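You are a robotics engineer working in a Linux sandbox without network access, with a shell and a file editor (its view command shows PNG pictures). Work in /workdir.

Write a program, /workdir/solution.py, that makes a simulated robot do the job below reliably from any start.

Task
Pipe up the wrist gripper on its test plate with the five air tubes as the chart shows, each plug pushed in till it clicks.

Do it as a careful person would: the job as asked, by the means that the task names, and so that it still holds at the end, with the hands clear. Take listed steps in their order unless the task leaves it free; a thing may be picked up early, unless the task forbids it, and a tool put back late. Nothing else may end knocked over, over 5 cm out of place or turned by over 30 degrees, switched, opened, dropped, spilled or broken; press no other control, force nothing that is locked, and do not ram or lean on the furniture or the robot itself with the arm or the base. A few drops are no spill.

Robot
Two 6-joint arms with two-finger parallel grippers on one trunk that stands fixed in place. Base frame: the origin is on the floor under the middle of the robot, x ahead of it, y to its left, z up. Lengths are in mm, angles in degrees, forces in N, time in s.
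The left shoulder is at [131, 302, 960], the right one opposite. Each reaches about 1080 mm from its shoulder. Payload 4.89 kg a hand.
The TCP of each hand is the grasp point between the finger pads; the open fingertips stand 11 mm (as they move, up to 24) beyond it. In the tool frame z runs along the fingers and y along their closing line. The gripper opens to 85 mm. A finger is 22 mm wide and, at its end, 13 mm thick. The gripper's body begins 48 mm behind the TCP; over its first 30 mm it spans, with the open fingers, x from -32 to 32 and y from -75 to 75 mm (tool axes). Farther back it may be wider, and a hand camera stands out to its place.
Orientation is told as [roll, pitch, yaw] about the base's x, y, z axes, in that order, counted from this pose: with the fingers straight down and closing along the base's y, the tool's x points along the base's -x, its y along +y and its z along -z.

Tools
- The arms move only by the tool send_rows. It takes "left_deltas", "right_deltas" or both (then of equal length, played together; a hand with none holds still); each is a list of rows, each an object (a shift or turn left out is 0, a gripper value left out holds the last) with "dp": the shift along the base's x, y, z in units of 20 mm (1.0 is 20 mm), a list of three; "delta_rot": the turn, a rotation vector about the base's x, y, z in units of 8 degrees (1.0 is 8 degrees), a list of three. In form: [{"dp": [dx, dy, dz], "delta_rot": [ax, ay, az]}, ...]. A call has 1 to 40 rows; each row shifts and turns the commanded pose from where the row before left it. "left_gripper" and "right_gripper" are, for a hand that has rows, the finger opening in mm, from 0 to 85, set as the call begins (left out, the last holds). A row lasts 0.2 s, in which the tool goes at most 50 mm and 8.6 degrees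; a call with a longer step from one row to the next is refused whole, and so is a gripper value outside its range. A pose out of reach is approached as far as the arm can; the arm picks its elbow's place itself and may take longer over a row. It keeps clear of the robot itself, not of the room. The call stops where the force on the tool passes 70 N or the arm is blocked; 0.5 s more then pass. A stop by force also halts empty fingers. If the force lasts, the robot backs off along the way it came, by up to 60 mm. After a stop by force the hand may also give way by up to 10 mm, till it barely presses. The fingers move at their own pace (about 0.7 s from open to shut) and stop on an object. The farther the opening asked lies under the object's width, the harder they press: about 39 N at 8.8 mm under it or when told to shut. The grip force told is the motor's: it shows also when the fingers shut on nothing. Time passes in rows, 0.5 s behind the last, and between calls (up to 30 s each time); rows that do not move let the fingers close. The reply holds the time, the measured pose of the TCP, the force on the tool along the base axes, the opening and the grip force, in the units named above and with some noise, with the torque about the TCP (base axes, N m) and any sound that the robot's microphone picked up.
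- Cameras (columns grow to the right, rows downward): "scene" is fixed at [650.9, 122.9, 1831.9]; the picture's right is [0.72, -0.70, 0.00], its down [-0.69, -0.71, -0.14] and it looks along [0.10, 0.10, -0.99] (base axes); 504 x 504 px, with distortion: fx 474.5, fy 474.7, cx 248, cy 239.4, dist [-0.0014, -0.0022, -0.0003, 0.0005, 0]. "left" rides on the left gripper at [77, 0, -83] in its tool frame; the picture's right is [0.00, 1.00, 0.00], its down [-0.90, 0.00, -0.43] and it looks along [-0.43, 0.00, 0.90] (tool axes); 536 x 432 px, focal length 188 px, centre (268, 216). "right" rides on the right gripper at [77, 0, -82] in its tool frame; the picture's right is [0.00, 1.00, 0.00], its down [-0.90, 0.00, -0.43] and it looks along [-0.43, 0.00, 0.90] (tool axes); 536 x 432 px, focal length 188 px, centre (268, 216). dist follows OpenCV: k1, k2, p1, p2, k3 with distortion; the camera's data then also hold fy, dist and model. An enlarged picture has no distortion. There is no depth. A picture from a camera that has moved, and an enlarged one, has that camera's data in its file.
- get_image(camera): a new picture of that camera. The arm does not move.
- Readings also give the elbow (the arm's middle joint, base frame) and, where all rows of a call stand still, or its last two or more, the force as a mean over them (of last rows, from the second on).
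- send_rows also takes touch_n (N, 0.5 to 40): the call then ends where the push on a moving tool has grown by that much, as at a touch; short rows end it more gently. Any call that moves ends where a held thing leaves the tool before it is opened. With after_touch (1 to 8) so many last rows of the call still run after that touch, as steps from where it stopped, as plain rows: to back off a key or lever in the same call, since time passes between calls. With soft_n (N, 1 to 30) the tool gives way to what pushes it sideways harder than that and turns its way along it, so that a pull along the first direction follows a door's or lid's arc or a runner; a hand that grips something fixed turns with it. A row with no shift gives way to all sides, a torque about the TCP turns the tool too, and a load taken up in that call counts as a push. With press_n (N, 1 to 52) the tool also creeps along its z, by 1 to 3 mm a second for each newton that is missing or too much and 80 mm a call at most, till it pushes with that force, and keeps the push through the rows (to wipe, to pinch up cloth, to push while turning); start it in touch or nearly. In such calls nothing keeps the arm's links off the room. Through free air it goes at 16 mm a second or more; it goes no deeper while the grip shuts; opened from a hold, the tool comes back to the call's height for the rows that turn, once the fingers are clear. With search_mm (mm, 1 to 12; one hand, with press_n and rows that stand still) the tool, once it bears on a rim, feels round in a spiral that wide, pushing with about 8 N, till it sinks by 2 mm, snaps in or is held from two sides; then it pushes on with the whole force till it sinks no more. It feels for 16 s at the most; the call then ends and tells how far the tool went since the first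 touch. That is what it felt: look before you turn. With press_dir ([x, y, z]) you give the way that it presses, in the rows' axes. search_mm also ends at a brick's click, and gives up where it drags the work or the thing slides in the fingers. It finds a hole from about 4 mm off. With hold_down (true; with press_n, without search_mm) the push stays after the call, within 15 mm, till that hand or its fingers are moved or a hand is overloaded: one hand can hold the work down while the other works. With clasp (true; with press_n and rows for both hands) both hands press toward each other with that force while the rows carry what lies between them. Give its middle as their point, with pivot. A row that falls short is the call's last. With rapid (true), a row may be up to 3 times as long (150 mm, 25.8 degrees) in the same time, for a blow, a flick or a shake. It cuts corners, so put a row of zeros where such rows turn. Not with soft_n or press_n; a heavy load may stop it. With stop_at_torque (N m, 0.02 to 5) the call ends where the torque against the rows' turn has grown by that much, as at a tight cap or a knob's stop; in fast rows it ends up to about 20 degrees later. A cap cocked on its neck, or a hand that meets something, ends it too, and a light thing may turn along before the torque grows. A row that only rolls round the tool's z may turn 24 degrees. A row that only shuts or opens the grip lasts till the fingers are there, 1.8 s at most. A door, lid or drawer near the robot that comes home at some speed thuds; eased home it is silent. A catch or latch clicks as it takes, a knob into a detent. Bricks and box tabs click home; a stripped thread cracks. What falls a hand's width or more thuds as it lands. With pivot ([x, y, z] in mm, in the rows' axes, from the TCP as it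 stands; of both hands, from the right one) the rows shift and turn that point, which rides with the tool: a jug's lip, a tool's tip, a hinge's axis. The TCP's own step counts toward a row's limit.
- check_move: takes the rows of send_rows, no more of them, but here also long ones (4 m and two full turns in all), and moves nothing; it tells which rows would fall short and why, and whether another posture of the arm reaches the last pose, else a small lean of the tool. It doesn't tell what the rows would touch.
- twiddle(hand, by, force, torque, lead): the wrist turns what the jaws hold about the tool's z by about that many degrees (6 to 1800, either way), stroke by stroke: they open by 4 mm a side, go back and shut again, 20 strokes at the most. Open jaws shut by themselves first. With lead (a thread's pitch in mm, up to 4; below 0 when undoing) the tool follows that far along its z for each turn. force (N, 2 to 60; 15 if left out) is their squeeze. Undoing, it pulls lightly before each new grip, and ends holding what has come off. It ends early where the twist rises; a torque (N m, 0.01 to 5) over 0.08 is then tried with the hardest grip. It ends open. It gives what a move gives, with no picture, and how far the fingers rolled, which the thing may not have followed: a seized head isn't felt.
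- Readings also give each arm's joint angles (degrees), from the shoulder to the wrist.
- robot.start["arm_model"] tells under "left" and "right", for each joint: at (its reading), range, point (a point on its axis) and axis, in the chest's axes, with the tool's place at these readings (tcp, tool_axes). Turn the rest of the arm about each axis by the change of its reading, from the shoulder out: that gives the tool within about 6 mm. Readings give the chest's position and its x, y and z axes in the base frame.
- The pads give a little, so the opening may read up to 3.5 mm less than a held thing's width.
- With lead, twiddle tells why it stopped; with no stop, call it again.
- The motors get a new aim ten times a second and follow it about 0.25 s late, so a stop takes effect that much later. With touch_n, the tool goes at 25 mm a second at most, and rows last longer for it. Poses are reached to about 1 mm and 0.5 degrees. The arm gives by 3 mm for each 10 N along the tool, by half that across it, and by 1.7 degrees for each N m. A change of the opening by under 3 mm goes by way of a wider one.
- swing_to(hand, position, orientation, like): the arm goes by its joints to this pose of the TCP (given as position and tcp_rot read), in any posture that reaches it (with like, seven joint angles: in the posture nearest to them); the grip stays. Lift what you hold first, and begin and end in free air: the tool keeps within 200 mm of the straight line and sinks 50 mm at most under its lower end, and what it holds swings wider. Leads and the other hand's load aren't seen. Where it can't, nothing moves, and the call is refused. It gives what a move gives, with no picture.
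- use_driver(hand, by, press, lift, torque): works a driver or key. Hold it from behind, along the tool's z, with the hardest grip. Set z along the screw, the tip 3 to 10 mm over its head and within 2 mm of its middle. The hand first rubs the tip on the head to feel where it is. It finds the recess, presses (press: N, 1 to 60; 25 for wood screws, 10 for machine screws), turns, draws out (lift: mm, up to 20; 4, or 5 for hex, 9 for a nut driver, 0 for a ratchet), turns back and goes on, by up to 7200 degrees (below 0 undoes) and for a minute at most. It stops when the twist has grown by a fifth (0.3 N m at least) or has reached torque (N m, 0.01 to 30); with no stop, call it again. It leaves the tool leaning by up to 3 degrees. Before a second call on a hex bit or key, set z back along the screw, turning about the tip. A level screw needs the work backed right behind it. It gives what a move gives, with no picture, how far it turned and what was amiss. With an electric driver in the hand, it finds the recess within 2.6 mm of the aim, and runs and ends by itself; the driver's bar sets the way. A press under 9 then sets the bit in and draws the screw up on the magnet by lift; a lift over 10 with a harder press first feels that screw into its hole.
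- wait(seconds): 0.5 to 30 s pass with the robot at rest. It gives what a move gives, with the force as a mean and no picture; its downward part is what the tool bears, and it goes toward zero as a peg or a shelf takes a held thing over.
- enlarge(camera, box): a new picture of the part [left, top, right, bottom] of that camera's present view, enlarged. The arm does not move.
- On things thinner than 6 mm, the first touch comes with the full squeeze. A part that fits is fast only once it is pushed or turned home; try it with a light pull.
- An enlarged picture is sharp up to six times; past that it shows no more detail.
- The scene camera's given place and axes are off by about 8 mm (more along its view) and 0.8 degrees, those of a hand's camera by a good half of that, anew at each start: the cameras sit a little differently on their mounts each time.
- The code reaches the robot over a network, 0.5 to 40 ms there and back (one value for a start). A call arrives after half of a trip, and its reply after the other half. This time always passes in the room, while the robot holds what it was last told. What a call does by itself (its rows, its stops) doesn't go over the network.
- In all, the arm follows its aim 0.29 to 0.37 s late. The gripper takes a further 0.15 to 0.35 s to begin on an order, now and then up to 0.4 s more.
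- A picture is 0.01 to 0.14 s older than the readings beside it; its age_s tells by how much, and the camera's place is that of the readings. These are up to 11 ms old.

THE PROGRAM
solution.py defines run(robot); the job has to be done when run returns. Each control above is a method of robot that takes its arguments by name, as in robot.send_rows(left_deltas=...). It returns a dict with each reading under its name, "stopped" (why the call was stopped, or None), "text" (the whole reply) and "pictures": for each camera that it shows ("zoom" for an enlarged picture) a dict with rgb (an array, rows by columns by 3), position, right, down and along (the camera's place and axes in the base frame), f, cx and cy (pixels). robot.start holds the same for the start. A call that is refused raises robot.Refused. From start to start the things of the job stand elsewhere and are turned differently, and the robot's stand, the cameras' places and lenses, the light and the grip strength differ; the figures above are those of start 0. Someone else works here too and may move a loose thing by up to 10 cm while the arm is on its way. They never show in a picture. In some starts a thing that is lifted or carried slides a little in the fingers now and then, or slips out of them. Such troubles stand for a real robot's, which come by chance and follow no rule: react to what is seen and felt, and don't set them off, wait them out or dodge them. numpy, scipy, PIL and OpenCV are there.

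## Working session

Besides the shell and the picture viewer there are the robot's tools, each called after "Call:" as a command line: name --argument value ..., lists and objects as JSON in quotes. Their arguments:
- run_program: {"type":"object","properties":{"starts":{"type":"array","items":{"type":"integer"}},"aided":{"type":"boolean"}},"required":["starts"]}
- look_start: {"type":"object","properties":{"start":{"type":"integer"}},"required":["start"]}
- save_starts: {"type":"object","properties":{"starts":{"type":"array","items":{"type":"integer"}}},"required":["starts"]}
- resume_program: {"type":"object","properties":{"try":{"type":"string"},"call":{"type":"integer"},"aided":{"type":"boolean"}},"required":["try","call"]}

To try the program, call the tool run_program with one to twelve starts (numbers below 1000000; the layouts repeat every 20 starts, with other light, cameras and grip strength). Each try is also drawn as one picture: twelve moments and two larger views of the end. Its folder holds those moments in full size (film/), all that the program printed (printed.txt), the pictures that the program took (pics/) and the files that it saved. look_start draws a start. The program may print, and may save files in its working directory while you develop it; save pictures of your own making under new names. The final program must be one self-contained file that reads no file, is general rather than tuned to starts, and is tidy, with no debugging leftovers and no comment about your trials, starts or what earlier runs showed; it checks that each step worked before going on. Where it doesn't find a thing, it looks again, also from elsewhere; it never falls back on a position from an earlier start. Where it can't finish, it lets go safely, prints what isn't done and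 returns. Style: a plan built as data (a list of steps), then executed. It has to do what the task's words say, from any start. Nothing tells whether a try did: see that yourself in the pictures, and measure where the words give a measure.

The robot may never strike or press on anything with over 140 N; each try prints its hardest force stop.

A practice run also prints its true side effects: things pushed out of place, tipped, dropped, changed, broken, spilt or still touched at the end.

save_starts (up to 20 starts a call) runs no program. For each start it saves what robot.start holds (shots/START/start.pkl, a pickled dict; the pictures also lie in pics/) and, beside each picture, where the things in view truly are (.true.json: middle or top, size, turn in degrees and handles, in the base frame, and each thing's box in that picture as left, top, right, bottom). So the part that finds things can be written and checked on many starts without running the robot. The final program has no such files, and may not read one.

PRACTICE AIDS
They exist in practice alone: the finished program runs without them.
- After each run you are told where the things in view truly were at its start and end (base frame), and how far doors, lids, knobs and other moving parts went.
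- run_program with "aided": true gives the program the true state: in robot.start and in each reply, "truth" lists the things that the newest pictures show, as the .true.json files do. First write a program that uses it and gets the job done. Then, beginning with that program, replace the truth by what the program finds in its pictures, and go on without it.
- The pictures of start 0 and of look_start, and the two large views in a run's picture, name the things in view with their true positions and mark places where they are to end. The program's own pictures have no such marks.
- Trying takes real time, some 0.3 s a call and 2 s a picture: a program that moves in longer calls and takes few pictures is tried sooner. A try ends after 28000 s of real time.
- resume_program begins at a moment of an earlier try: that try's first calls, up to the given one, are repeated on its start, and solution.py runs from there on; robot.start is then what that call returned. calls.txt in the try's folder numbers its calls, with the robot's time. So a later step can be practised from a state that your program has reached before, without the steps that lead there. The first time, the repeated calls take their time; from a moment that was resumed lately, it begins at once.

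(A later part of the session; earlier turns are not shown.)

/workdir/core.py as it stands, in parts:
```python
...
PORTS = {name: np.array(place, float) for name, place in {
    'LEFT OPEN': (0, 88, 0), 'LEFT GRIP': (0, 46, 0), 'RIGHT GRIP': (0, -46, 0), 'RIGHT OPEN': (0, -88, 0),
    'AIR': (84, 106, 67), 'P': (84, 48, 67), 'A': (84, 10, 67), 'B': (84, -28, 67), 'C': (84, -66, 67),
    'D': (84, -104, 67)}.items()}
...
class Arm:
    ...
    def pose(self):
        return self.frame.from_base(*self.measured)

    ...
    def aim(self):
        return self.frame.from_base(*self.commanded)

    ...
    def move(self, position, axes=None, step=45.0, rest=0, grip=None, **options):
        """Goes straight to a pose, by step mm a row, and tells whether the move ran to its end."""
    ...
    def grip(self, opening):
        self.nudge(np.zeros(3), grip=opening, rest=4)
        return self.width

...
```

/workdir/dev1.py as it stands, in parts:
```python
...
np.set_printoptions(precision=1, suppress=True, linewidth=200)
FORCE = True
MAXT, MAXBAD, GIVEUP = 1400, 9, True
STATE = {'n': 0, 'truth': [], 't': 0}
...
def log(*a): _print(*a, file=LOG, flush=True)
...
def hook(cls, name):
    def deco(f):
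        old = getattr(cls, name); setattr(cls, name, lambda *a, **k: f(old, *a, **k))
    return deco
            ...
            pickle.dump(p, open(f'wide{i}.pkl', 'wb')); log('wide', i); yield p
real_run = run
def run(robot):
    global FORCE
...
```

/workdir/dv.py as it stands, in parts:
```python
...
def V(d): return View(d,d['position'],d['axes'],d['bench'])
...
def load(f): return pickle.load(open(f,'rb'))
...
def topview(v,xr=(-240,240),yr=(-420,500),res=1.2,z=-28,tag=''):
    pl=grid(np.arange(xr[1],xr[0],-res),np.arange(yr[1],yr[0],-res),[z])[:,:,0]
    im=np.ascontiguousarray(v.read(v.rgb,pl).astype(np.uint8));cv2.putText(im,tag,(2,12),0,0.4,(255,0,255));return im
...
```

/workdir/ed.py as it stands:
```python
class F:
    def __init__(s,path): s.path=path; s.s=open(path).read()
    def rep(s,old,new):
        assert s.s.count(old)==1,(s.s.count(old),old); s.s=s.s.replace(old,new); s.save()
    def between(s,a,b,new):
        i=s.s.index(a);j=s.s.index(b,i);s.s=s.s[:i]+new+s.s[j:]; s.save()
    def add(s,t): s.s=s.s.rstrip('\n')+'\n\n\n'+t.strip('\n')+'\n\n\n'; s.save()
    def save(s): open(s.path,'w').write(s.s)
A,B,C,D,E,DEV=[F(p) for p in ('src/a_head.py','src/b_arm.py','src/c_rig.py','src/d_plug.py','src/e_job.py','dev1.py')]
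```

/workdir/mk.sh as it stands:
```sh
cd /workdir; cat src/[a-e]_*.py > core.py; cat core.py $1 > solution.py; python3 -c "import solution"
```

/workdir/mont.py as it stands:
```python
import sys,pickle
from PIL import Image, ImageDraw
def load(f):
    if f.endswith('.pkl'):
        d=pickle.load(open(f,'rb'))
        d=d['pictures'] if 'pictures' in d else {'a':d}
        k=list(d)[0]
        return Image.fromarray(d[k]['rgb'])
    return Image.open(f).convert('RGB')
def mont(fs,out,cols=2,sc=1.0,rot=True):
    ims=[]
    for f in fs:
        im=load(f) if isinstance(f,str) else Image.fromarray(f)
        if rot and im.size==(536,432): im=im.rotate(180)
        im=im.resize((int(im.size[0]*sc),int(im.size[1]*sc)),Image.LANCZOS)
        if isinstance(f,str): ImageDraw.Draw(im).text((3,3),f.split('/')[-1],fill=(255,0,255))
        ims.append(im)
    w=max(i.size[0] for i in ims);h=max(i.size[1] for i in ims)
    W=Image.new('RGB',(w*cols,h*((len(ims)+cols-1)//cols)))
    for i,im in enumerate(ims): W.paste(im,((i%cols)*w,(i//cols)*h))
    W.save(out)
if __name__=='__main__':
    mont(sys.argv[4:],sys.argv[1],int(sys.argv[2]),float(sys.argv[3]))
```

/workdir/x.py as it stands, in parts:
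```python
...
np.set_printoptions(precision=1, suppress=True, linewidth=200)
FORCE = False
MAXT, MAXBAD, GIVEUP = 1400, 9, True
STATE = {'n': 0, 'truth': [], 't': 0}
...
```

```bash
cd /workdir; grep -B3 -A6 "thud" runs/032_start*/log.txt | cut -c10-170; python3 - <<'EOF'
from ed import *
DEV.rep("FORCE = True","FORCE = False\nDROPS = 2")
DEV.rep("real_run = run\n","""@hook(Job, 'bring')
def _(old, s, held, port):
    if 'plan' not in STATE:
        STATE['rng'] = rng = np.random.default_rng(int(abs(s.robot.start['left_position'][0] * 10 + s.robot.start['right_position'][1] * 1000)))
        STATE['plan'] = list(rng.choice(list(PORTS), DROPS, replace=False, p=np.array([1] * 4 + [2] * 6) / 16))
    if port in STATE['plan']:
        STATE['plan'].remove(port); STATE['drop'] = STATE['rng'].choice([1, 2, 3, 3, 3, 4, 5])
    try: old(s, held, port)
    finally: STATE['drop'] = 0
@hook(Job, 'carry')
def _(old, s, position, *a, **k):
    if STATE.get('drop'):
        STATE['drop'] -= 1
        if not STATE['drop']:
            arm = s.left; arm.move(arm.aim[0] + STATE['rng'].uniform(0.2, 1) * (position - arm.aim[0]), step=15)
            log('      DROP at', arm.pose[0]); arm.grip(22); arm.grip(0)
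    return old(s, position, *a, **k)
real_run = run
""")
DEV.rep("MAXT, MAXBAD, GIVEUP = 1400, 9, True","MAXT, MAXBAD, GIVEUP = 1600, 12, True")
EOF
sh mk.sh dev1.py; rm -f log.txt
```

```text
start115/log.txt-   16 tube [-64.5 131.2 -29. ] 50 (array([-64.5, 131.2, -29. ]), np.float64(46.000000000000085))
start115/log.txt-      take left lean 0 at [-64.5 131.2  -8.9] err [0.1 0.5 0. ] w 2.2 slack 3.5
start115/log.txt-      STOP 234.8 call 138 stopped in row 10 (left hand): the held thing left the tool; the commanded pose is now the measured one
start115/log.txt:       heard: thud
start115/log.txt-   17 over (150,193,-26,y15,s1.05) | true (145,192,-26,y21)
start115/log.txt-   18 course yellow 32 -25
start115/log.txt-      pull 292 yellow left cost 753 [-35.4 128.4 -29. ] -> [-134.   136.5] twist 35  plug (63,191,-26,y7)
start115/log.txt-   19 tube [-35.4 128.4 -29. ] 15 (array([-35.6, 128.9, -29. ]), np.float64(19.0))
start115/log.txt-      take left lean 0 at [-35.6 128.9  -8.9] err [0.3 0.5 0.1] w 1.9 slack 3.5
start115/log.txt-   20 over  | true (-39,239,-26,y53)
```

Call:
run_program --starts '[141,150,146,144,151,152,154,156,158,159,140,147]' --aided true

```text
start 141: the program ran to its end; ended at 886 s after 592 calls; force stops 0; side effects: none; picture: runs/033_start141/film.png
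truly, at the start (base frame, mm): blue air tube middle [913.0, 427.0, 743.0]; blue tube plug middle [1004.0, 435.0, 747.0], turned -97.0 degrees; blue tube plug middle [999.0, 397.0, 747.0], turned -97.0 degrees; red air tube middle [773.0, 419.0, 743.0]; red tube plug middle [888.0, 472.0, 747.0], turned -73.0 degrees; red tube plug middle [897.0, 435.0, 747.0], turned -82.0 degrees; yellow air tube middle [763.0, 366.0, 744.0]; yellow tube plug middle [887.0, 379.0, 747.0], turned -88.0 degrees; yellow tube plug middle [888.0, 352.0, 747.0], turned -90.0 degrees; green air tube middle [658.0, 48.0, 744.0]; green tube plug middle [777.0, -8.0, 747.0], turned -124.0 degrees; green tube plug middle [755.0, -37.0, 747.0], turned -122.0 degrees; black air tube middle [714.0, -4.0, 743.0]; black tube plug middle [835.0, -68.0, 747.0], turned -128.0 degrees; black tube plug middle [810.0, -97.0, 747.0], turned -120.0 degrees; white element middle [725.0, -265.0, 776.0], turned -90.0 degrees
truly, at the end (base frame, mm): blue air tube middle [811.0, 253.0, 825.0]; blue tube plug middle [892.0, 228.0, 840.0], turned -90.0 degrees; blue tube plug middle [892.0, 286.0, 840.0], turned -90.0 degrees; red air tube middle [753.0, 206.0, 777.0]; red tube plug middle [892.0, 190.0, 840.0], turned -90.0 degrees; red tube plug middle [808.0, 134.0, 773.0], turned -90.0 degrees; yellow air tube middle [755.0, 167.0, 776.0]; yellow tube plug middle [892.0, 152.0, 840.0], turned -90.0 degrees; yellow tube plug middle [808.0, 92.0, 773.0], turned -90.0 degrees; green air tube middle [744.0, 131.0, 776.0]; green tube plug middle [808.0, 226.0, 773.0], turned -90.0 degrees; green tube plug middle [892.0, 114.0, 840.0], turned -90.0 degrees; black air tube middle [739.0, 143.0, 776.0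]; black tube plug middle [808.0, 268.0, 773.0], turned -90.0 degrees; black tube plug middle [892.0, 76.0, 840.0], turned -90.0 degrees; star knob middle [745.0, -380.0, 887.0], turned -90.0 degrees
[280s n20] The green tube to LEFT GRIP: the plug slipped out of the fingers.
[460s n38] The black tube to LEFT OPEN: the plug slipped out of the fingers.
[637s n58] The black tube to LEFT OPEN: the plug is not in its port.
clicked 10 heard 10 real 1645 cpu 71

start 150: the program ran to its end; ended at 396 s after 250 calls; force stops 0; side effects: none; picture: runs/033_start150/film.png
truly, at the start (base frame, mm): blue air tube middle [692.0, 520.0, 743.0]; blue tube plug middle [780.0, 543.0, 747.0], turned -87.0 degrees; blue tube plug middle [781.0, 505.0, 747.0], turned -87.0 degrees; red air tube middle [770.0, 451.0, 743.0]; red tube plug middle [892.0, 479.0, 747.0], turned -86.0 degrees; red tube plug middle [895.0, 441.0, 747.0], turned -86.0 degrees; yellow air tube middle [883.0, 350.0, 743.0]; yellow tube plug middle [1001.0, 361.0, 747.0], turned -81.0 degrees; yellow tube plug middle [1007.0, 324.0, 747.0], turned -81.0 degrees; green air tube middle [644.0, 162.0, 743.0]; green tube plug middle [766.0, 117.0, 747.0], turned -118.0 degrees; green tube plug middle [748.0, 83.0, 747.0], turned -118.0 degrees; black air tube middle [838.0, -43.0, 743.0]; black tube plug middle [973.0, -58.0, 747.0], turned -105.0 degrees; black tube plug middle [964.0, -95.0, 747.0], turned -105.0 degrees; knurled collet nut middle [680.0, 704.0, 753.0], turned 180.0 degrees
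truly, at the end (base frame, mm): blue air tube middle [692.0, 520.0, 743.0]; blue tube plug middle [780.0, 543.0, 747.0], turned -87.0 degrees; blue tube plug middle [781.0, 505.0, 747.0], turned -87.0 degrees; red air tube middle [686.0, 231.0, 749.0]; red tube plug middle [758.0, 391.0, 747.0], turned -31.0 degrees; red tube plug middle [808.0, 134.0, 773.0], turned -90.0 degrees; yellow air tube middle [751.0, 192.0, 761.0]; yellow tube plug middle [875.0, 149.0, 798.0], turned -115.0 degrees; yellow tube plug middle [808.0, 92.0, 773.0], turned -90.0 degrees; green air tube middle [623.0, -156.0, 742.0]; green tube plug middle [727.0, -94.0, 747.0], turned -77.0 degrees; green tube plug middle [757.0, -122.0, 747.0], turned -69.0 degrees; black air tube middle [838.0, -43.0, 743.0]; black tube plug middle [973.0, -58.0, 747.0], turned -105.0 degrees; black tube plug middle [964.0, -95.0, 747.0], turned -105.0 degrees; star knob middle [745.0, -380.0, 887.0], turned -90.0 degrees
[232s n14] Taking the yellow tube: the hand does not get at the plug.
[374s n26] The yellow tube to B: the plug slipped out of the fingers.
[392s n31] yellow B no yellow plug could be taken
ABORT
clicked 2 heard 2 real 663 cpu 39

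start 146: the program ran to its end; ended at 547 s after 350 calls; force stops 0; side effects: none; picture: runs/033_start146/film.png
truly, at the start (base frame, mm): blue air tube middle [885.0, 565.0, 743.0]; blue tube plug middle [975.0, 577.0, 747.0], turned -95.0 degrees; blue tube plug middle [972.0, 539.0, 747.0], turned -95.0 degrees; red air tube middle [855.0, 511.0, 743.0]; red tube plug middle [977.0, 478.0, 747.0], turned -114.0 degrees; red tube plug middle [961.0, 443.0, 747.0], turned -114.0 degrees; yellow air tube middle [718.0, 415.0, 743.0]; yellow tube plug middle [841.0, 442.0, 747.0], turned -86.0 degrees; yellow tube plug middle [843.0, 404.0, 747.0], turned -86.0 degrees; green air tube middle [635.0, 178.0, 742.0]; green tube plug middle [762.0, 148.0, 747.0], turned -112.0 degrees; green tube plug middle [748.0, 112.0, 747.0], turned -112.0 degrees; black air tube middle [895.0, -92.0, 743.0]; black tube plug middle [1015.0, -29.0, 747.0], turned -70.0 degrees; black tube plug middle [1028.0, -64.0, 747.0], turned -70.0 degrees; white element middle [725.0, -215.0, 776.0], turned -90.0 degrees
truly, at the end (base frame, mm): blue air tube middle [885.0, 565.0, 743.0]; blue tube plug middle [975.0, 577.0, 747.0], turned -95.0 degrees; blue tube plug middle [972.0, 539.0, 747.0], turned -95.0 degrees; red air tube middle [734.0, 288.0, 758.0]; red tube plug middle [877.0, 362.0, 785.0], turned -73.0 degrees; red tube plug middle [808.0, 184.0, 773.0], turned -90.0 degrees; yellow air tube middle [755.0, 217.0, 775.0]; yellow tube plug middle [892.0, 202.0, 840.0], turned -90.0 degrees; yellow tube plug middle [808.0, 142.0, 773.0], turned -90.0 degrees; green air tube middle [744.0, 179.0, 777.0]; green tube plug middle [808.0, 276.0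, 773.0], turned -90.0 degrees; green tube plug middle [892.0, 164.0, 840.0], turned -90.0 degrees; black air tube middle [738.0, 193.0, 777.0]; black tube plug middle [808.0, 318.0, 773.0], turned -90.0 degrees; black tube plug middle [892.0, 126.0, 840.0], turned -90.0 degrees; filter canister middle [745.0, -330.0, 827.0], turned -90.0 degrees
[523s n34] The red tube to A: the plug slipped out of the fingers.
[542s n39] red A no red plug could be taken
ABORT
clicked 7 heard 7 real 993 cpu 38

start 144: the program ran to its end; ended at 226 s after 147 calls; force stops 0; side effects: none; picture: runs/033_start144/film.png
truly, at the start (base frame, mm): blue air tube middle [914.0, 458.0, 743.0]; blue tube plug middle [999.0, 488.0, 747.0], turned -83.0 degrees; blue tube plug middle [1004.0, 450.0, 747.0], turned -83.0 degrees; red air tube middle [639.0, 481.0, 742.0]; red tube plug middle [763.0, 463.0, 747.0], turned -107.0 degrees; red tube plug middle [752.0, 427.0, 747.0], turned -107.0 degrees; yellow air tube middle [822.0, 394.0, 743.0]; yellow tube plug middle [941.0, 433.0, 747.0], turned -80.0 degrees; yellow tube plug middle [948.0, 396.0, 747.0], turned -80.0 degrees; green air tube middle [858.0, -49.0, 743.0]; green tube plug middle [981.0, -5.0, 747.0], turned -79.0 degrees; green tube plug middle [988.0, -42.0, 747.0], turned -79.0 degrees; black air tube middle [749.0, -108.0, 743.0]; black tube plug middle [884.0, -105.0, 747.0], turned -97.0 degrees; black tube plug middle [880.0, -143.0, 747.0], turned -97.0 degrees; knurled collet nut middle [680.0, 704.0, 753.0], turned 180.0 degrees
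truly, at the end (base frame, mm): blue air tube middle [914.0, 458.0, 743.0]; blue tube plug middle [999.0, 488.0, 747.0], turned -83.0 degrees; blue tube plug middle [1004.0, 450.0, 747.0], turned -83.0 degrees; red air tube middle [679.0, 231.0, 749.0]; red tube plug middle [743.0, 395.0, 747.0], turned -35.0 degrees; red tube plug middle [808.0, 134.0, 773.0], turned -90.0 degrees; yellow air tube middle [729.0, 196.0, 756.0]; yellow tube plug middle [857.0, 319.0, 787.0], turned -55.0 degrees; yellow tube plug middle [808.0, 92.0, 773.0], turned -90.0 degrees; green air tube middle [858.0, -49.0, 743.0]; green tube plug middle [981.0, -5.0, 747.0], turned -79.0 degrees; green tube plug middle [988.0, -42.0, 747.0], turned -79.0 degrees; black air tube middle [749.0, -108.0, 743.0]; black tube plug middle [884.0, -105.0, 747.0], turned -97.0 degrees; black tube plug middle [880.0, -143.0, 747.0], turned -97.0 degrees; star knob middle [745.0, -380.0, 887.0], turned -90.0 degrees
[203s n12] The yellow tube to B: the plug slipped out of the fingers.
[222s n17] yellow B no yellow plug could be taken
ABORT
clicked 2 heard 2 real 387 cpu 23

start 151: the program ran to its end; ended at 1060 s after 648 calls; force stops 0; side effects: none; picture: runs/033_start151/film.png
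truly, at the start (base frame, mm): blue air tube middle [881.0, 504.0, 743.0]; blue tube plug middle [965.0, 532.0, 747.0], turned -76.0 degrees; blue tube plug middle [974.0, 495.0, 747.0], turned -76.0 degrees; red air tube middle [776.0, 456.0, 743.0]; red tube plug middle [901.0, 479.0, 747.0], turned -89.0 degrees; red tube plug middle [900.0, 441.0, 747.0], turned -92.0 degrees; yellow air tube middle [832.0, 429.0, 744.0]; yellow tube plug middle [954.0, 401.0, 747.0], turned -111.0 degrees; yellow tube plug middle [939.0, 361.0, 747.0], turned -116.0 degrees; green air tube middle [668.0, -57.0, 743.0]; green tube plug middle [774.0, 18.0, 747.0], turned -63.0 degrees; green tube plug middle [791.0, -16.0, 747.0], turned -63.0 degrees; black air tube middle [796.0, -44.0, 743.0]; black tube plug middle [928.0, -23.0, 747.0], turned -88.0 degrees; black tube plug middle [929.0, -61.0, 747.0], turned -88.0 degrees; knurled collet nut middle [680.0, 704.0, 753.0], turned 180.0 degrees
truly, at the end (base frame, mm): blue air tube middle [811.0, 252.0, 825.0]; blue tube plug middle [892.0, 228.0, 840.0], turned -90.0 degrees; blue tube plug middle [892.0, 286.0, 840.0], turned -90.0 degrees; red air tube middle [748.0, 201.0, 777.0]; red tube plug middle [892.0, 190.0, 840.0], turned -90.0 degrees; red tube plug middle [808.0, 134.0, 773.0], turned -90.0 degrees; yellow air tube middle [754.0, 170.0, 777.0]; yellow tube plug middle [892.0, 152.0, 840.0], turned -90.0 degrees; yellow tube plug middle [808.0, 92.0, 773.0], turned -90.0 degrees; green air tube middle [744.0, 130.0, 780.0]; green tube plug middle [808.0, 226.0, 773.0], turned -90.0 degrees; green tube plug middle [892.0, 114.0, 840.0], turned -90.0 degrees; black air tube middle [745.0, 138.0, 780.0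]; black tube plug middle [808.0, 268.0, 773.0], turned 90.0 degrees; black tube plug middle [892.0, 76.0, 840.0], turned -90.0 degrees; star knob middle [745.0, -380.0, 887.0], turned -90.0 degrees
[235s n19] The yellow tube to RIGHT OPEN: the plug slipped out of the fingers.
[280s n24] Taking the red tube: the hand does not get at the plug.
[372s n32] REACH left [-49.3 161.8  43.3] [-48.  163.5  67.5]
[372s n32] Taking the yellow tube: the hand does not reach it.
clicked 10 heard 10 real 1787 cpu 97

start 152: the program ran to its end; ended at 586 s after 395 calls; force stops 0; side effects: none; picture: runs/033_start152/film.png
truly, at the start (base frame, mm): blue air tube middle [929.0, 464.0, 743.0]; blue tube plug middle [1019.0, 467.0, 747.0], turned -100.0 degrees; blue tube plug middle [1013.0, 430.0, 747.0], turned -100.0 degrees; red air tube middle [675.0, 527.0, 743.0]; red tube plug middle [787.0, 470.0, 747.0], turned -126.0 degrees; red tube plug middle [765.0, 439.0, 747.0], turned -126.0 degrees; yellow air tube middle [778.0, 408.0, 743.0]; yellow tube plug middle [904.0, 425.0, 747.0], turned -96.0 degrees; yellow tube plug middle [900.0, 387.0, 747.0], turned -96.0 degrees; green air tube middle [649.0, -15.0, 743.0]; green tube plug middle [754.0, 62.0, 747.0], turned -62.0 degrees; green tube plug middle [772.0, 29.0, 747.0], turned -62.0 degrees; black air tube middle [831.0, -23.0, 743.0]; black tube plug middle [967.0, -44.0, 747.0], turned -121.0 degrees; black tube plug middle [947.0, -76.0, 747.0], turned -121.0 degrees; white element middle [725.0, -265.0, 776.0], turned -90.0 degrees
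truly, at the end (base frame, mm): blue air tube middle [811.0, 253.0, 823.0]; blue tube plug middle [892.0, 228.0, 840.0], turned -91.0 degrees; blue tube plug middle [892.0, 286.0, 840.0], turned -90.0 degrees; red air tube middle [754.0, 208.0, 777.0]; red tube plug middle [892.0, 190.0, 840.0], turned -90.0 degrees; red tube plug middle [808.0, 134.0, 773.0], turned -90.0 degrees; yellow air tube middle [752.0, 162.0, 775.0]; yellow tube plug middle [892.0, 152.0, 840.0], turned -90.0 degrees; yellow tube plug middle [808.0, 92.0, 773.0], turned -90.0 degrees; green air tube middle [745.0, 130.0, 776.0]; green tube plug middle [808.0, 226.0, 773.0], turned -90.0 degrees; green tube plug middle [892.0, 114.0, 840.0], turned -90.0 degrees; black air tube middle [741.0, 136.0, 776.0]; black tube plug middle [808.0, 268.0, 773.0], turned -90.0 degrees; black tube plug middle [892.0, 76.0, 840.0], turned -90.0 degrees; star knob middle [745.0, -380.0, 887.0], turned -90.0 degrees
[240s n14] The green tube to LEFT GRIP: the plug slipped out of the fingers.
clicked 10 heard 10 real 1076 cpu 44

start 154: the program ran to its end; ended at 233 s after 148 calls; force stops 0; side effects: none; picture: runs/033_start154/film.png
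truly, at the start (base frame, mm): blue air tube middle [915.0, 459.0, 743.0]; blue tube plug middle [983.0, 457.0, 747.0], turned -72.0 degrees; blue tube plug middle [994.0, 420.0, 747.0], turned -72.0 degrees; red air tube middle [739.0, 465.0, 743.0]; red tube plug middle [864.0, 478.0, 747.0], turned -93.0 degrees; red tube plug middle [862.0, 440.0, 747.0], turned -93.0 degrees; yellow air tube middle [721.0, 381.0, 743.0]; yellow tube plug middle [845.0, 404.0, 747.0], turned -88.0 degrees; yellow tube plug middle [846.0, 366.0, 747.0], turned -88.0 degrees; green air tube middle [637.0, 37.0, 742.0]; green tube plug middle [766.0, 56.0, 747.0], turned -90.0 degrees; green tube plug middle [766.0, 19.0, 747.0], turned -90.0 degrees; black air tube middle [756.0, -83.0, 743.0]; black tube plug middle [892.0, -78.0, 747.0], turned -96.0 degrees; black tube plug middle [888.0, -116.0, 747.0], turned -96.0 degrees; white element middle [725.0, -265.0, 776.0], turned -90.0 degrees
truly, at the end (base frame, mm): blue air tube middle [915.0, 459.0, 743.0]; blue tube plug middle [983.0, 457.0, 747.0], turned -72.0 degrees; blue tube plug middle [994.0, 420.0, 747.0], turned -72.0 degrees; red air tube middle [692.0, 232.0, 749.0]; red tube plug middle [781.0, 379.0, 747.0], turned -39.0 degrees; red tube plug middle [808.0, 134.0, 773.0], turned -90.0 degrees; yellow air tube middle [728.0, 186.0, 760.0]; yellow tube plug middle [871.0, 240.0, 800.0], turned -81.0 degrees; yellow tube plug middle [808.0, 92.0, 773.0], turned -90.0 degrees; green air tube middle [591.0, 7.0, 736.0]; green tube plug middle [729.0, 47.0, 747.0], turned -82.0 degrees; green tube plug middle [704.0, -44.0, 747.0], turned -88.0 degrees; black air tube middle [756.0, -83.0, 743.0]; black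 tube plug middle [892.0, -78.0, 747.0], turned -96.0 degrees; black tube plug middle [888.0, -116.0, 747.0], turned -96.0 degrees; star knob middle [745.0, -380.0, 887.0], turned -90.0 degrees
[209s n11] The yellow tube to B: the plug slipped out of the fingers.
[229s n16] yellow B no yellow plug could be taken
ABORT
clicked 2 heard 2 real 403 cpu 24

start 156: the program ran to its end; ended at 586 s after 371 calls; force stops 0; side effects: none; picture: runs/033_start156/film.png
truly, at the start (base frame, mm): blue air tube middle [894.0, 384.0, 743.0]; blue tube plug middle [963.0, 446.0, 747.0], turned -59.0 degrees; blue tube plug middle [979.0, 411.0, 747.0], turned -59.0 degrees; red air tube middle [707.0, 497.0, 743.0]; red tube plug middle [829.0, 468.0, 747.0], turned -112.0 degrees; red tube plug middle [815.0, 433.0, 747.0], turned -112.0 degrees; yellow air tube middle [786.0, 358.0, 743.0]; yellow tube plug middle [898.0, 421.0, 747.0], turned -70.0 degrees; yellow tube plug middle [908.0, 378.0, 747.0], turned -69.0 degrees; green air tube middle [793.0, 4.0, 744.0]; green tube plug middle [924.0, 8.0, 747.0], turned -94.0 degrees; green tube plug middle [920.0, -17.0, 747.0], turned -91.0 degrees; black air tube middle [819.0, -59.0, 744.0]; black tube plug middle [949.0, -100.0, 747.0], turned -112.0 degrees; black tube plug middle [930.0, -134.0, 747.0], turned -119.0 degrees; white element middle [725.0, -265.0, 776.0], turned -90.0 degrees
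truly, at the end (base frame, mm): blue air tube middle [886.0, 391.0, 743.0]; blue tube plug middle [960.0, 444.0, 747.0], turned -65.0 degrees; blue tube plug middle [975.0, 408.0, 747.0], turned -67.0 degrees; red air tube middle [687.0, 229.0, 748.0]; red tube plug middle [764.0, 384.0, 747.0], turned -36.0 degrees; red tube plug middle [808.0, 134.0, 773.0], turned -90.0 degrees; yellow air tube middle [771.0, 173.0, 773.0]; yellow tube plug middle [892.0, 152.0, 840.0], turned -90.0 degrees; yellow tube plug middle [808.0, 92.0, 773.0], turned -90.0 degrees; green air tube middle [743.0, 154.0, 773.0]; green tube plug middle [808.0, 226.0, 773.0], turned -90.0 degrees; green tube plug middle [892.0, 114.0, 840.0], turned -90.0 degrees; black air tube middle [762.0, 134.0, 779.0]; black tube plug middle [808.0, 268.0, 773.0], turned -90.0 degrees; black tube plug middle [912.0, 82.0, 781.0], turned -64.0 degrees; star knob middle [745.0, -380.0, 887.0], turned -90.0 degrees
[565s n50] The black tube to D: the plug slipped out of the fingers.
[581s n55] black D no black plug could be taken
ABORT
clicked 6 heard 6 real 1159 cpu 54

start 158: the program ran to its end; ended at 881 s after 557 calls; force stops 0; side effects: none; picture: runs/033_start158/film.png
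truly, at the start (base frame, mm): blue air tube middle [814.0, 567.0, 743.0]; blue tube plug middle [905.0, 561.0, 747.0], turned -106.0 degrees; blue tube plug middle [894.0, 524.0, 747.0], turned -106.0 degrees; red air tube middle [879.0, 511.0, 743.0]; red tube plug middle [989.0, 454.0, 747.0], turned -123.0 degrees; red tube plug middle [968.0, 423.0, 747.0], turned -123.0 degrees; yellow air tube middle [773.0, 414.0, 743.0]; yellow tube plug middle [894.0, 445.0, 747.0], turned -84.0 degrees; yellow tube plug middle [898.0, 407.0, 747.0], turned -84.0 degrees; green air tube middle [860.0, -7.0, 743.0]; green tube plug middle [989.0, 13.0, 747.0], turned -90.0 degrees; green tube plug middle [989.0, -25.0, 747.0], turned -90.0 degrees; black air tube middle [836.0, -109.0, 743.0]; black tube plug middle [972.0, -96.0, 747.0], turned -93.0 degrees; black tube plug middle [970.0, -134.0, 747.0], turned -93.0 degrees; star knob middle [745.0, -380.0, 887.0], turned -90.0 degrees
truly, at the end (base frame, mm): blue air tube middle [810.0, 247.0, 834.0]; blue tube plug middle [892.0, 286.0, 840.0], turned 90.0 degrees; blue tube plug middle [892.0, 228.0, 840.0], turned 90.0 degrees; red air tube middle [750.0, 205.0, 777.0]; red tube plug middle [892.0, 190.0, 840.0], turned -90.0 degrees; red tube plug middle [808.0, 134.0, 773.0], turned -90.0 degrees; yellow air tube middle [745.0, 129.0, 772.0]; yellow tube plug middle [892.0, 152.0, 840.0], turned -90.0 degrees; yellow tube plug middle [808.0, 92.0, 773.0], turned -90.0 degrees; green air tube middle [743.0, 132.0, 777.0]; green tube plug middle [808.0, 226.0, 773.0], turned -90.0 degrees; green tube plug middle [892.0, 114.0, 840.0], turned -90.0 degrees; black air tube middle [738.0, 144.0, 777.0]; black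 tube plug middle [808.0, 268.0, 773.0], turned -90.0 degrees; black tube plug middle [892.0, 76.0, 840.0], turned -90.0 degrees; star knob middle [745.0, -380.0, 887.0], turned -90.0 degrees
[213s n13] The red tube to RIGHT GRIP: the plug slipped out of the fingers.
[228s n16] Taking the yellow tube: the hand does not get at the plug.
[472s n38] REACH left [np.float64(-17.0), np.float64(-282.54624551856773), 135.0] [ -16.  -279.9  141.9]
[717s n58] Taking the blue tube: the hand does not get at the plug.
[778s n63] The blue tube to AIR: the plug slipped out of the fingers.
clicked 10 heard 10 real 1527 cpu 62

start 159: the program ran to its end; ended at 680 s after 431 calls; force stops 0; side effects: none; picture: runs/033_start159/film.png
truly, at the start (base frame, mm): blue air tube middle [731.0, 569.0, 743.0]; blue tube plug middle [813.0, 531.0, 747.0], turned -127.0 degrees; blue tube plug middle [790.0, 500.0, 747.0], turned -127.0 degrees; red air tube middle [871.0, 476.0, 743.0]; red tube plug middle [998.0, 494.0, 747.0], turned -100.0 degrees; red tube plug middle [992.0, 456.0, 747.0], turned -100.0 degrees; yellow air tube middle [817.0, 346.0, 743.0]; yellow tube plug middle [917.0, 416.0, 747.0], turned -54.0 degrees; yellow tube plug middle [939.0, 385.0, 747.0], turned -54.0 degrees; green air tube middle [680.0, 57.0, 743.0]; green tube plug middle [797.0, -2.0, 747.0], turned -125.0 degrees; green tube plug middle [775.0, -33.0, 747.0], turned -125.0 degrees; black air tube middle [723.0, -57.0, 743.0]; black tube plug middle [846.0, -114.0, 747.0], turned -123.0 degrees; black tube plug middle [826.0, -146.0, 747.0], turned -123.0 degrees; white element middle [725.0, -265.0, 776.0], turned -90.0 degrees
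truly, at the end (base frame, mm): blue air tube middle [812.0, 247.0, 833.0]; blue tube plug middle [892.0, 286.0, 840.0], turned 90.0 degrees; blue tube plug middle [892.0, 228.0, 840.0], turned 89.0 degrees; red air tube middle [749.0, 198.0, 777.0]; red tube plug middle [892.0, 190.0, 840.0], turned -90.0 degrees; red tube plug middle [808.0, 134.0, 773.0], turned -90.0 degrees; yellow air tube middle [764.0, 178.0, 775.0]; yellow tube plug middle [892.0, 152.0, 840.0], turned -90.0 degrees; yellow tube plug middle [808.0, 92.0, 773.0], turned -90.0 degrees; green air tube middle [743.0, 131.0, 779.0]; green tube plug middle [808.0, 226.0, 773.0], turned -90.0 degrees; green tube plug middle [892.0, 114.0, 840.0], turned -90.0 degrees; black air tube middle [739.0, 144.0, 775.0]; black tube plug middle [808.0, 268.0, 773.0], turned -90.0 degrees; black tube plug middle [892.0, 76.0, 840.0], turned -90.0 degrees; star knob middle [745.0, -380.0, 887.0], turned -90.0 degrees
[206s n13] Taking the yellow tube: the hand does not get at the plug.
[607s n45] The blue tube to P: the plug slipped out of the fingers.
clicked 10 heard 10 real 1243 cpu 48

start 140: the program ran to its end; ended at 597 s after 359 calls; force stops 0; side effects: none; picture: runs/033_start140/film.png
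truly, at the start (base frame, mm): blue air tube middle [732.0, 520.0, 743.0]; blue tube plug middle [818.0, 548.0, 747.0], turned -84.0 degrees; blue tube plug middle [822.0, 510.0, 747.0], turned -84.0 degrees; red air tube middle [864.0, 475.0, 743.0]; red tube plug middle [988.0, 495.0, 747.0], turned -90.0 degrees; red tube plug middle [988.0, 457.0, 747.0], turned -90.0 degrees; yellow air tube middle [725.0, 432.0, 743.0]; yellow tube plug middle [847.0, 403.0, 747.0], turned -112.0 degrees; yellow tube plug middle [833.0, 367.0, 747.0], turned -112.0 degrees; green air tube middle [860.0, -14.0, 745.0]; green tube plug middle [981.0, 19.0, 747.0], turned -87.0 degrees; green tube plug middle [995.0, -24.0, 747.0], turned -87.0 degrees; black air tube middle [878.0, -56.0, 744.0]; black tube plug middle [1011.0, -96.0, 747.0], turned -114.0 degrees; black tube plug middle [986.0, -130.0, 747.0], turned -109.0 degrees; white element middle [725.0, -265.0, 776.0], turned -90.0 degrees
truly, at the end (base frame, mm): blue air tube middle [732.0, 520.0, 743.0]; blue tube plug middle [818.0, 548.0, 747.0], turned -84.0 degrees; blue tube plug middle [822.0, 510.0, 747.0], turned -84.0 degrees; red air tube middle [738.0, 210.0, 765.0]; red tube plug middle [874.0, 178.0, 800.0], turned -112.0 degrees; red tube plug middle [808.0, 134.0, 773.0], turned -90.0 degrees; yellow air tube middle [756.0, 169.0, 775.0]; yellow tube plug middle [892.0, 152.0, 840.0], turned -90.0 degrees; yellow tube plug middle [808.0, 92.0, 773.0], turned -90.0 degrees; green air tube middle [741.0, 158.0, 774.0]; green tube plug middle [808.0, 226.0, 773.0], turned -90.0 degrees; green tube plug middle [892.0, 114.0, 840.0], turned -90.0 degrees; black air tube middle [752.0, 132.0, 787.0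]; black tube plug middle [808.0, 268.0, 773.0], turned -90.0 degrees; black tube plug middle [892.0, 76.0, 840.0], turned -90.0 degrees; star knob middle [745.0, -380.0, 887.0], turned -90.0 degrees
[571s n40] The red tube to A: the plug slipped out of the fingers.
[591s n45] red A no red plug could be taken
ABORT
clicked 7 heard 7 real 1119 cpu 53

start 147: the program ran to its end; ended at 607 s after 392 calls; force stops 0; side effects: none; picture: runs/033_start147/film.png
truly, at the start (base frame, mm): blue air tube middle [750.0, 544.0, 743.0]; blue tube plug middle [838.0, 564.0, 747.0], turned -89.0 degrees; blue tube plug middle [839.0, 526.0, 747.0], turned -89.0 degrees; red air tube middle [861.0, 418.0, 743.0]; red tube plug middle [970.0, 394.0, 747.0], turned -88.0 degrees; red tube plug middle [971.0, 356.0, 747.0], turned -88.0 degrees; yellow air tube middle [761.0, 387.0, 743.0]; yellow tube plug middle [886.0, 390.0, 747.0], turned -97.0 degrees; yellow tube plug middle [882.0, 352.0, 747.0], turned -97.0 degrees; green air tube middle [827.0, -34.0, 743.0]; green tube plug middle [953.0, 0.0, 747.0], turned -83.0 degrees; green tube plug middle [958.0, -38.0, 747.0], turned -83.0 degrees; black air tube middle [755.0, -195.0, 743.0]; black tube plug middle [861.0, -114.0, 747.0], turned -54.0 degrees; black tube plug middle [883.0, -145.0, 747.0], turned -54.0 degrees; white element middle [725.0, -265.0, 776.0], turned -90.0 degrees
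truly, at the end (base frame, mm): blue air tube middle [750.0, 544.0, 743.0]; blue tube plug middle [838.0, 564.0, 747.0], turned -89.0 degrees; blue tube plug middle [839.0, 526.0, 747.0], turned -89.0 degrees; red air tube middle [758.0, 237.0, 767.0]; red tube plug middle [875.0, 191.0, 799.0], turned -107.0 degrees; red tube plug middle [808.0, 134.0, 773.0], turned -90.0 degrees; yellow air tube middle [752.0, 163.0, 775.0]; yellow tube plug middle [892.0, 152.0, 840.0], turned -90.0 degrees; yellow tube plug middle [808.0, 92.0, 773.0], turned -90.0 degrees; green air tube middle [743.0, 132.0, 776.0]; green tube plug middle [808.0, 226.0, 773.0], turned -90.0 degrees; green tube plug middle [892.0, 114.0, 840.0], turned -90.0 degrees; black air tube middle [738.0, 148.0, 776.0]; black tube plug middle [808.0, 268.0, 773.0], turned -90.0 degrees; black tube plug middle [892.0, 76.0, 840.0], turned -90.0 degrees; star knob middle [745.0, -380.0, 887.0], turned -90.0 degrees
[578s n42] The red tube to A: the plug slipped out of the fingers.
[599s n48] red A no red plug could be taken
ABORT
clicked 7 heard 7 real 1079 cpu 44
```

```bash
cd /workdir; grep -H "left the tool\|slipped\|slid too far" runs/0[012]*/log.txt runs/032*/log.txt | cut -c6-150; ls runs/0[12]*/log.txt runs/032*/log.txt | wc -l;  grep -H DROP runs/033*/log.txt | cut -c6-90; cat > t16.py <<'EOF'
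from dv import *
ims=[]
for s in sys.argv[2:]:
    fs=sorted(glob.glob(f'runs/{sys.argv[1]}_start{s}/*_over.pkl'))[-5:]
    best=min(fs,key=lambda f:abs(load(f)['view']['position'][1]));d=load(best);v=V(d['view'])
    ims.append(topview(v,xr=(-200,170),yr=(-200,200),res=1.0,z=0,tag=best[5:]))
mont(ims,'v/a.png',4,1,rot=False)
EOF
python3 t16.py 033 150 146 144 154 156 140 147
```

```text
014_start23/log.txt:!! The black tube to D: the plug has slid too far in the fingers.
014_start23/log.txt:!! The green tube to C: the plug slipped out of the fingers.
017_start20/log.txt:      STOP 368.4 call 247 stopped in row 1 (left hand): the held thing left the tool; the commanded pose is now the measured 
019_start28/log.txt:      STOP 816.1 call 481 stopped in row 4 (left hand): the held thing left the tool; the commanded pose is now the measured 
020_start30/log.txt:      STOP 181.1 call 113 stopped in row 6 (left hand): the held thing left the tool; the commanded pose is now the measured 
020_start30/log.txt:!! The yellow tube to RIGHT OPEN: the plug slipped out of the fingers.
020_start37/log.txt:      STOP 613.4 call 374 stopped in row 8 (left hand): the held thing left the tool; the commanded pose is now the measured 
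020_start37/log.txt:!! The blue tube to AIR: the plug slipped out of the fingers.
025_start43/log.txt:      STOP 271.5 call 174 stopped in row 8 (left hand): the held thing left the tool; the commanded pose is now the measured 
025_start43/log.txt:!! The yellow tube to B: the plug slipped out of the fingers.
025_start44/log.txt:!! The yellow tube to B: the plug has slid too far in the fingers.
025_start47/log.txt:!! The blue tube to P: the plug has slid too far in the fingers.
027_start52/log.txt:!! The black tube to D: the plug slipped out of the fingers.
032_start115/log.txt:      STOP 234.8 call 138 stopped in row 10 (left hand): the held thing left the tool; the commanded pose is now the measure
80
033_start140/log.txt:      DROP at [ 46.1  11.5 105.8]
033_start141/log.txt:      DROP at [-42.6  45.7  74.4]
033_start141/log.txt:      DROP at [-48.5  61.8 112. ]
033_start144/log.txt:      DROP at [ 31.7 136.1 112.1]
033_start146/log.txt:      DROP at [ 33.3 129.3 109.7]
033_start147/log.txt:      DROP at [44.6 10.5 95.2]
033_start150/log.txt:      DROP at [ 37.7 -23.6 115.9]
033_start151/log.txt:      DROP at [-68.2 -37.3  23.5]
033_start152/log.txt:      DROP at [-122.3 -171.9   26. ]
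033_start154/log.txt:      DROP at [ 34.8  58.4 109. ]
033_start156/log.txt:      DROP at [  36.3 -102.6  112.2]
033_start158/log.txt:      DROP at [-47.9 133.5  45.2]
033_start158/log.txt:      DROP at [ 33.8 206.9 111.7]
033_start159/log.txt:      DROP at [ 33.  108.4 108.9]
```

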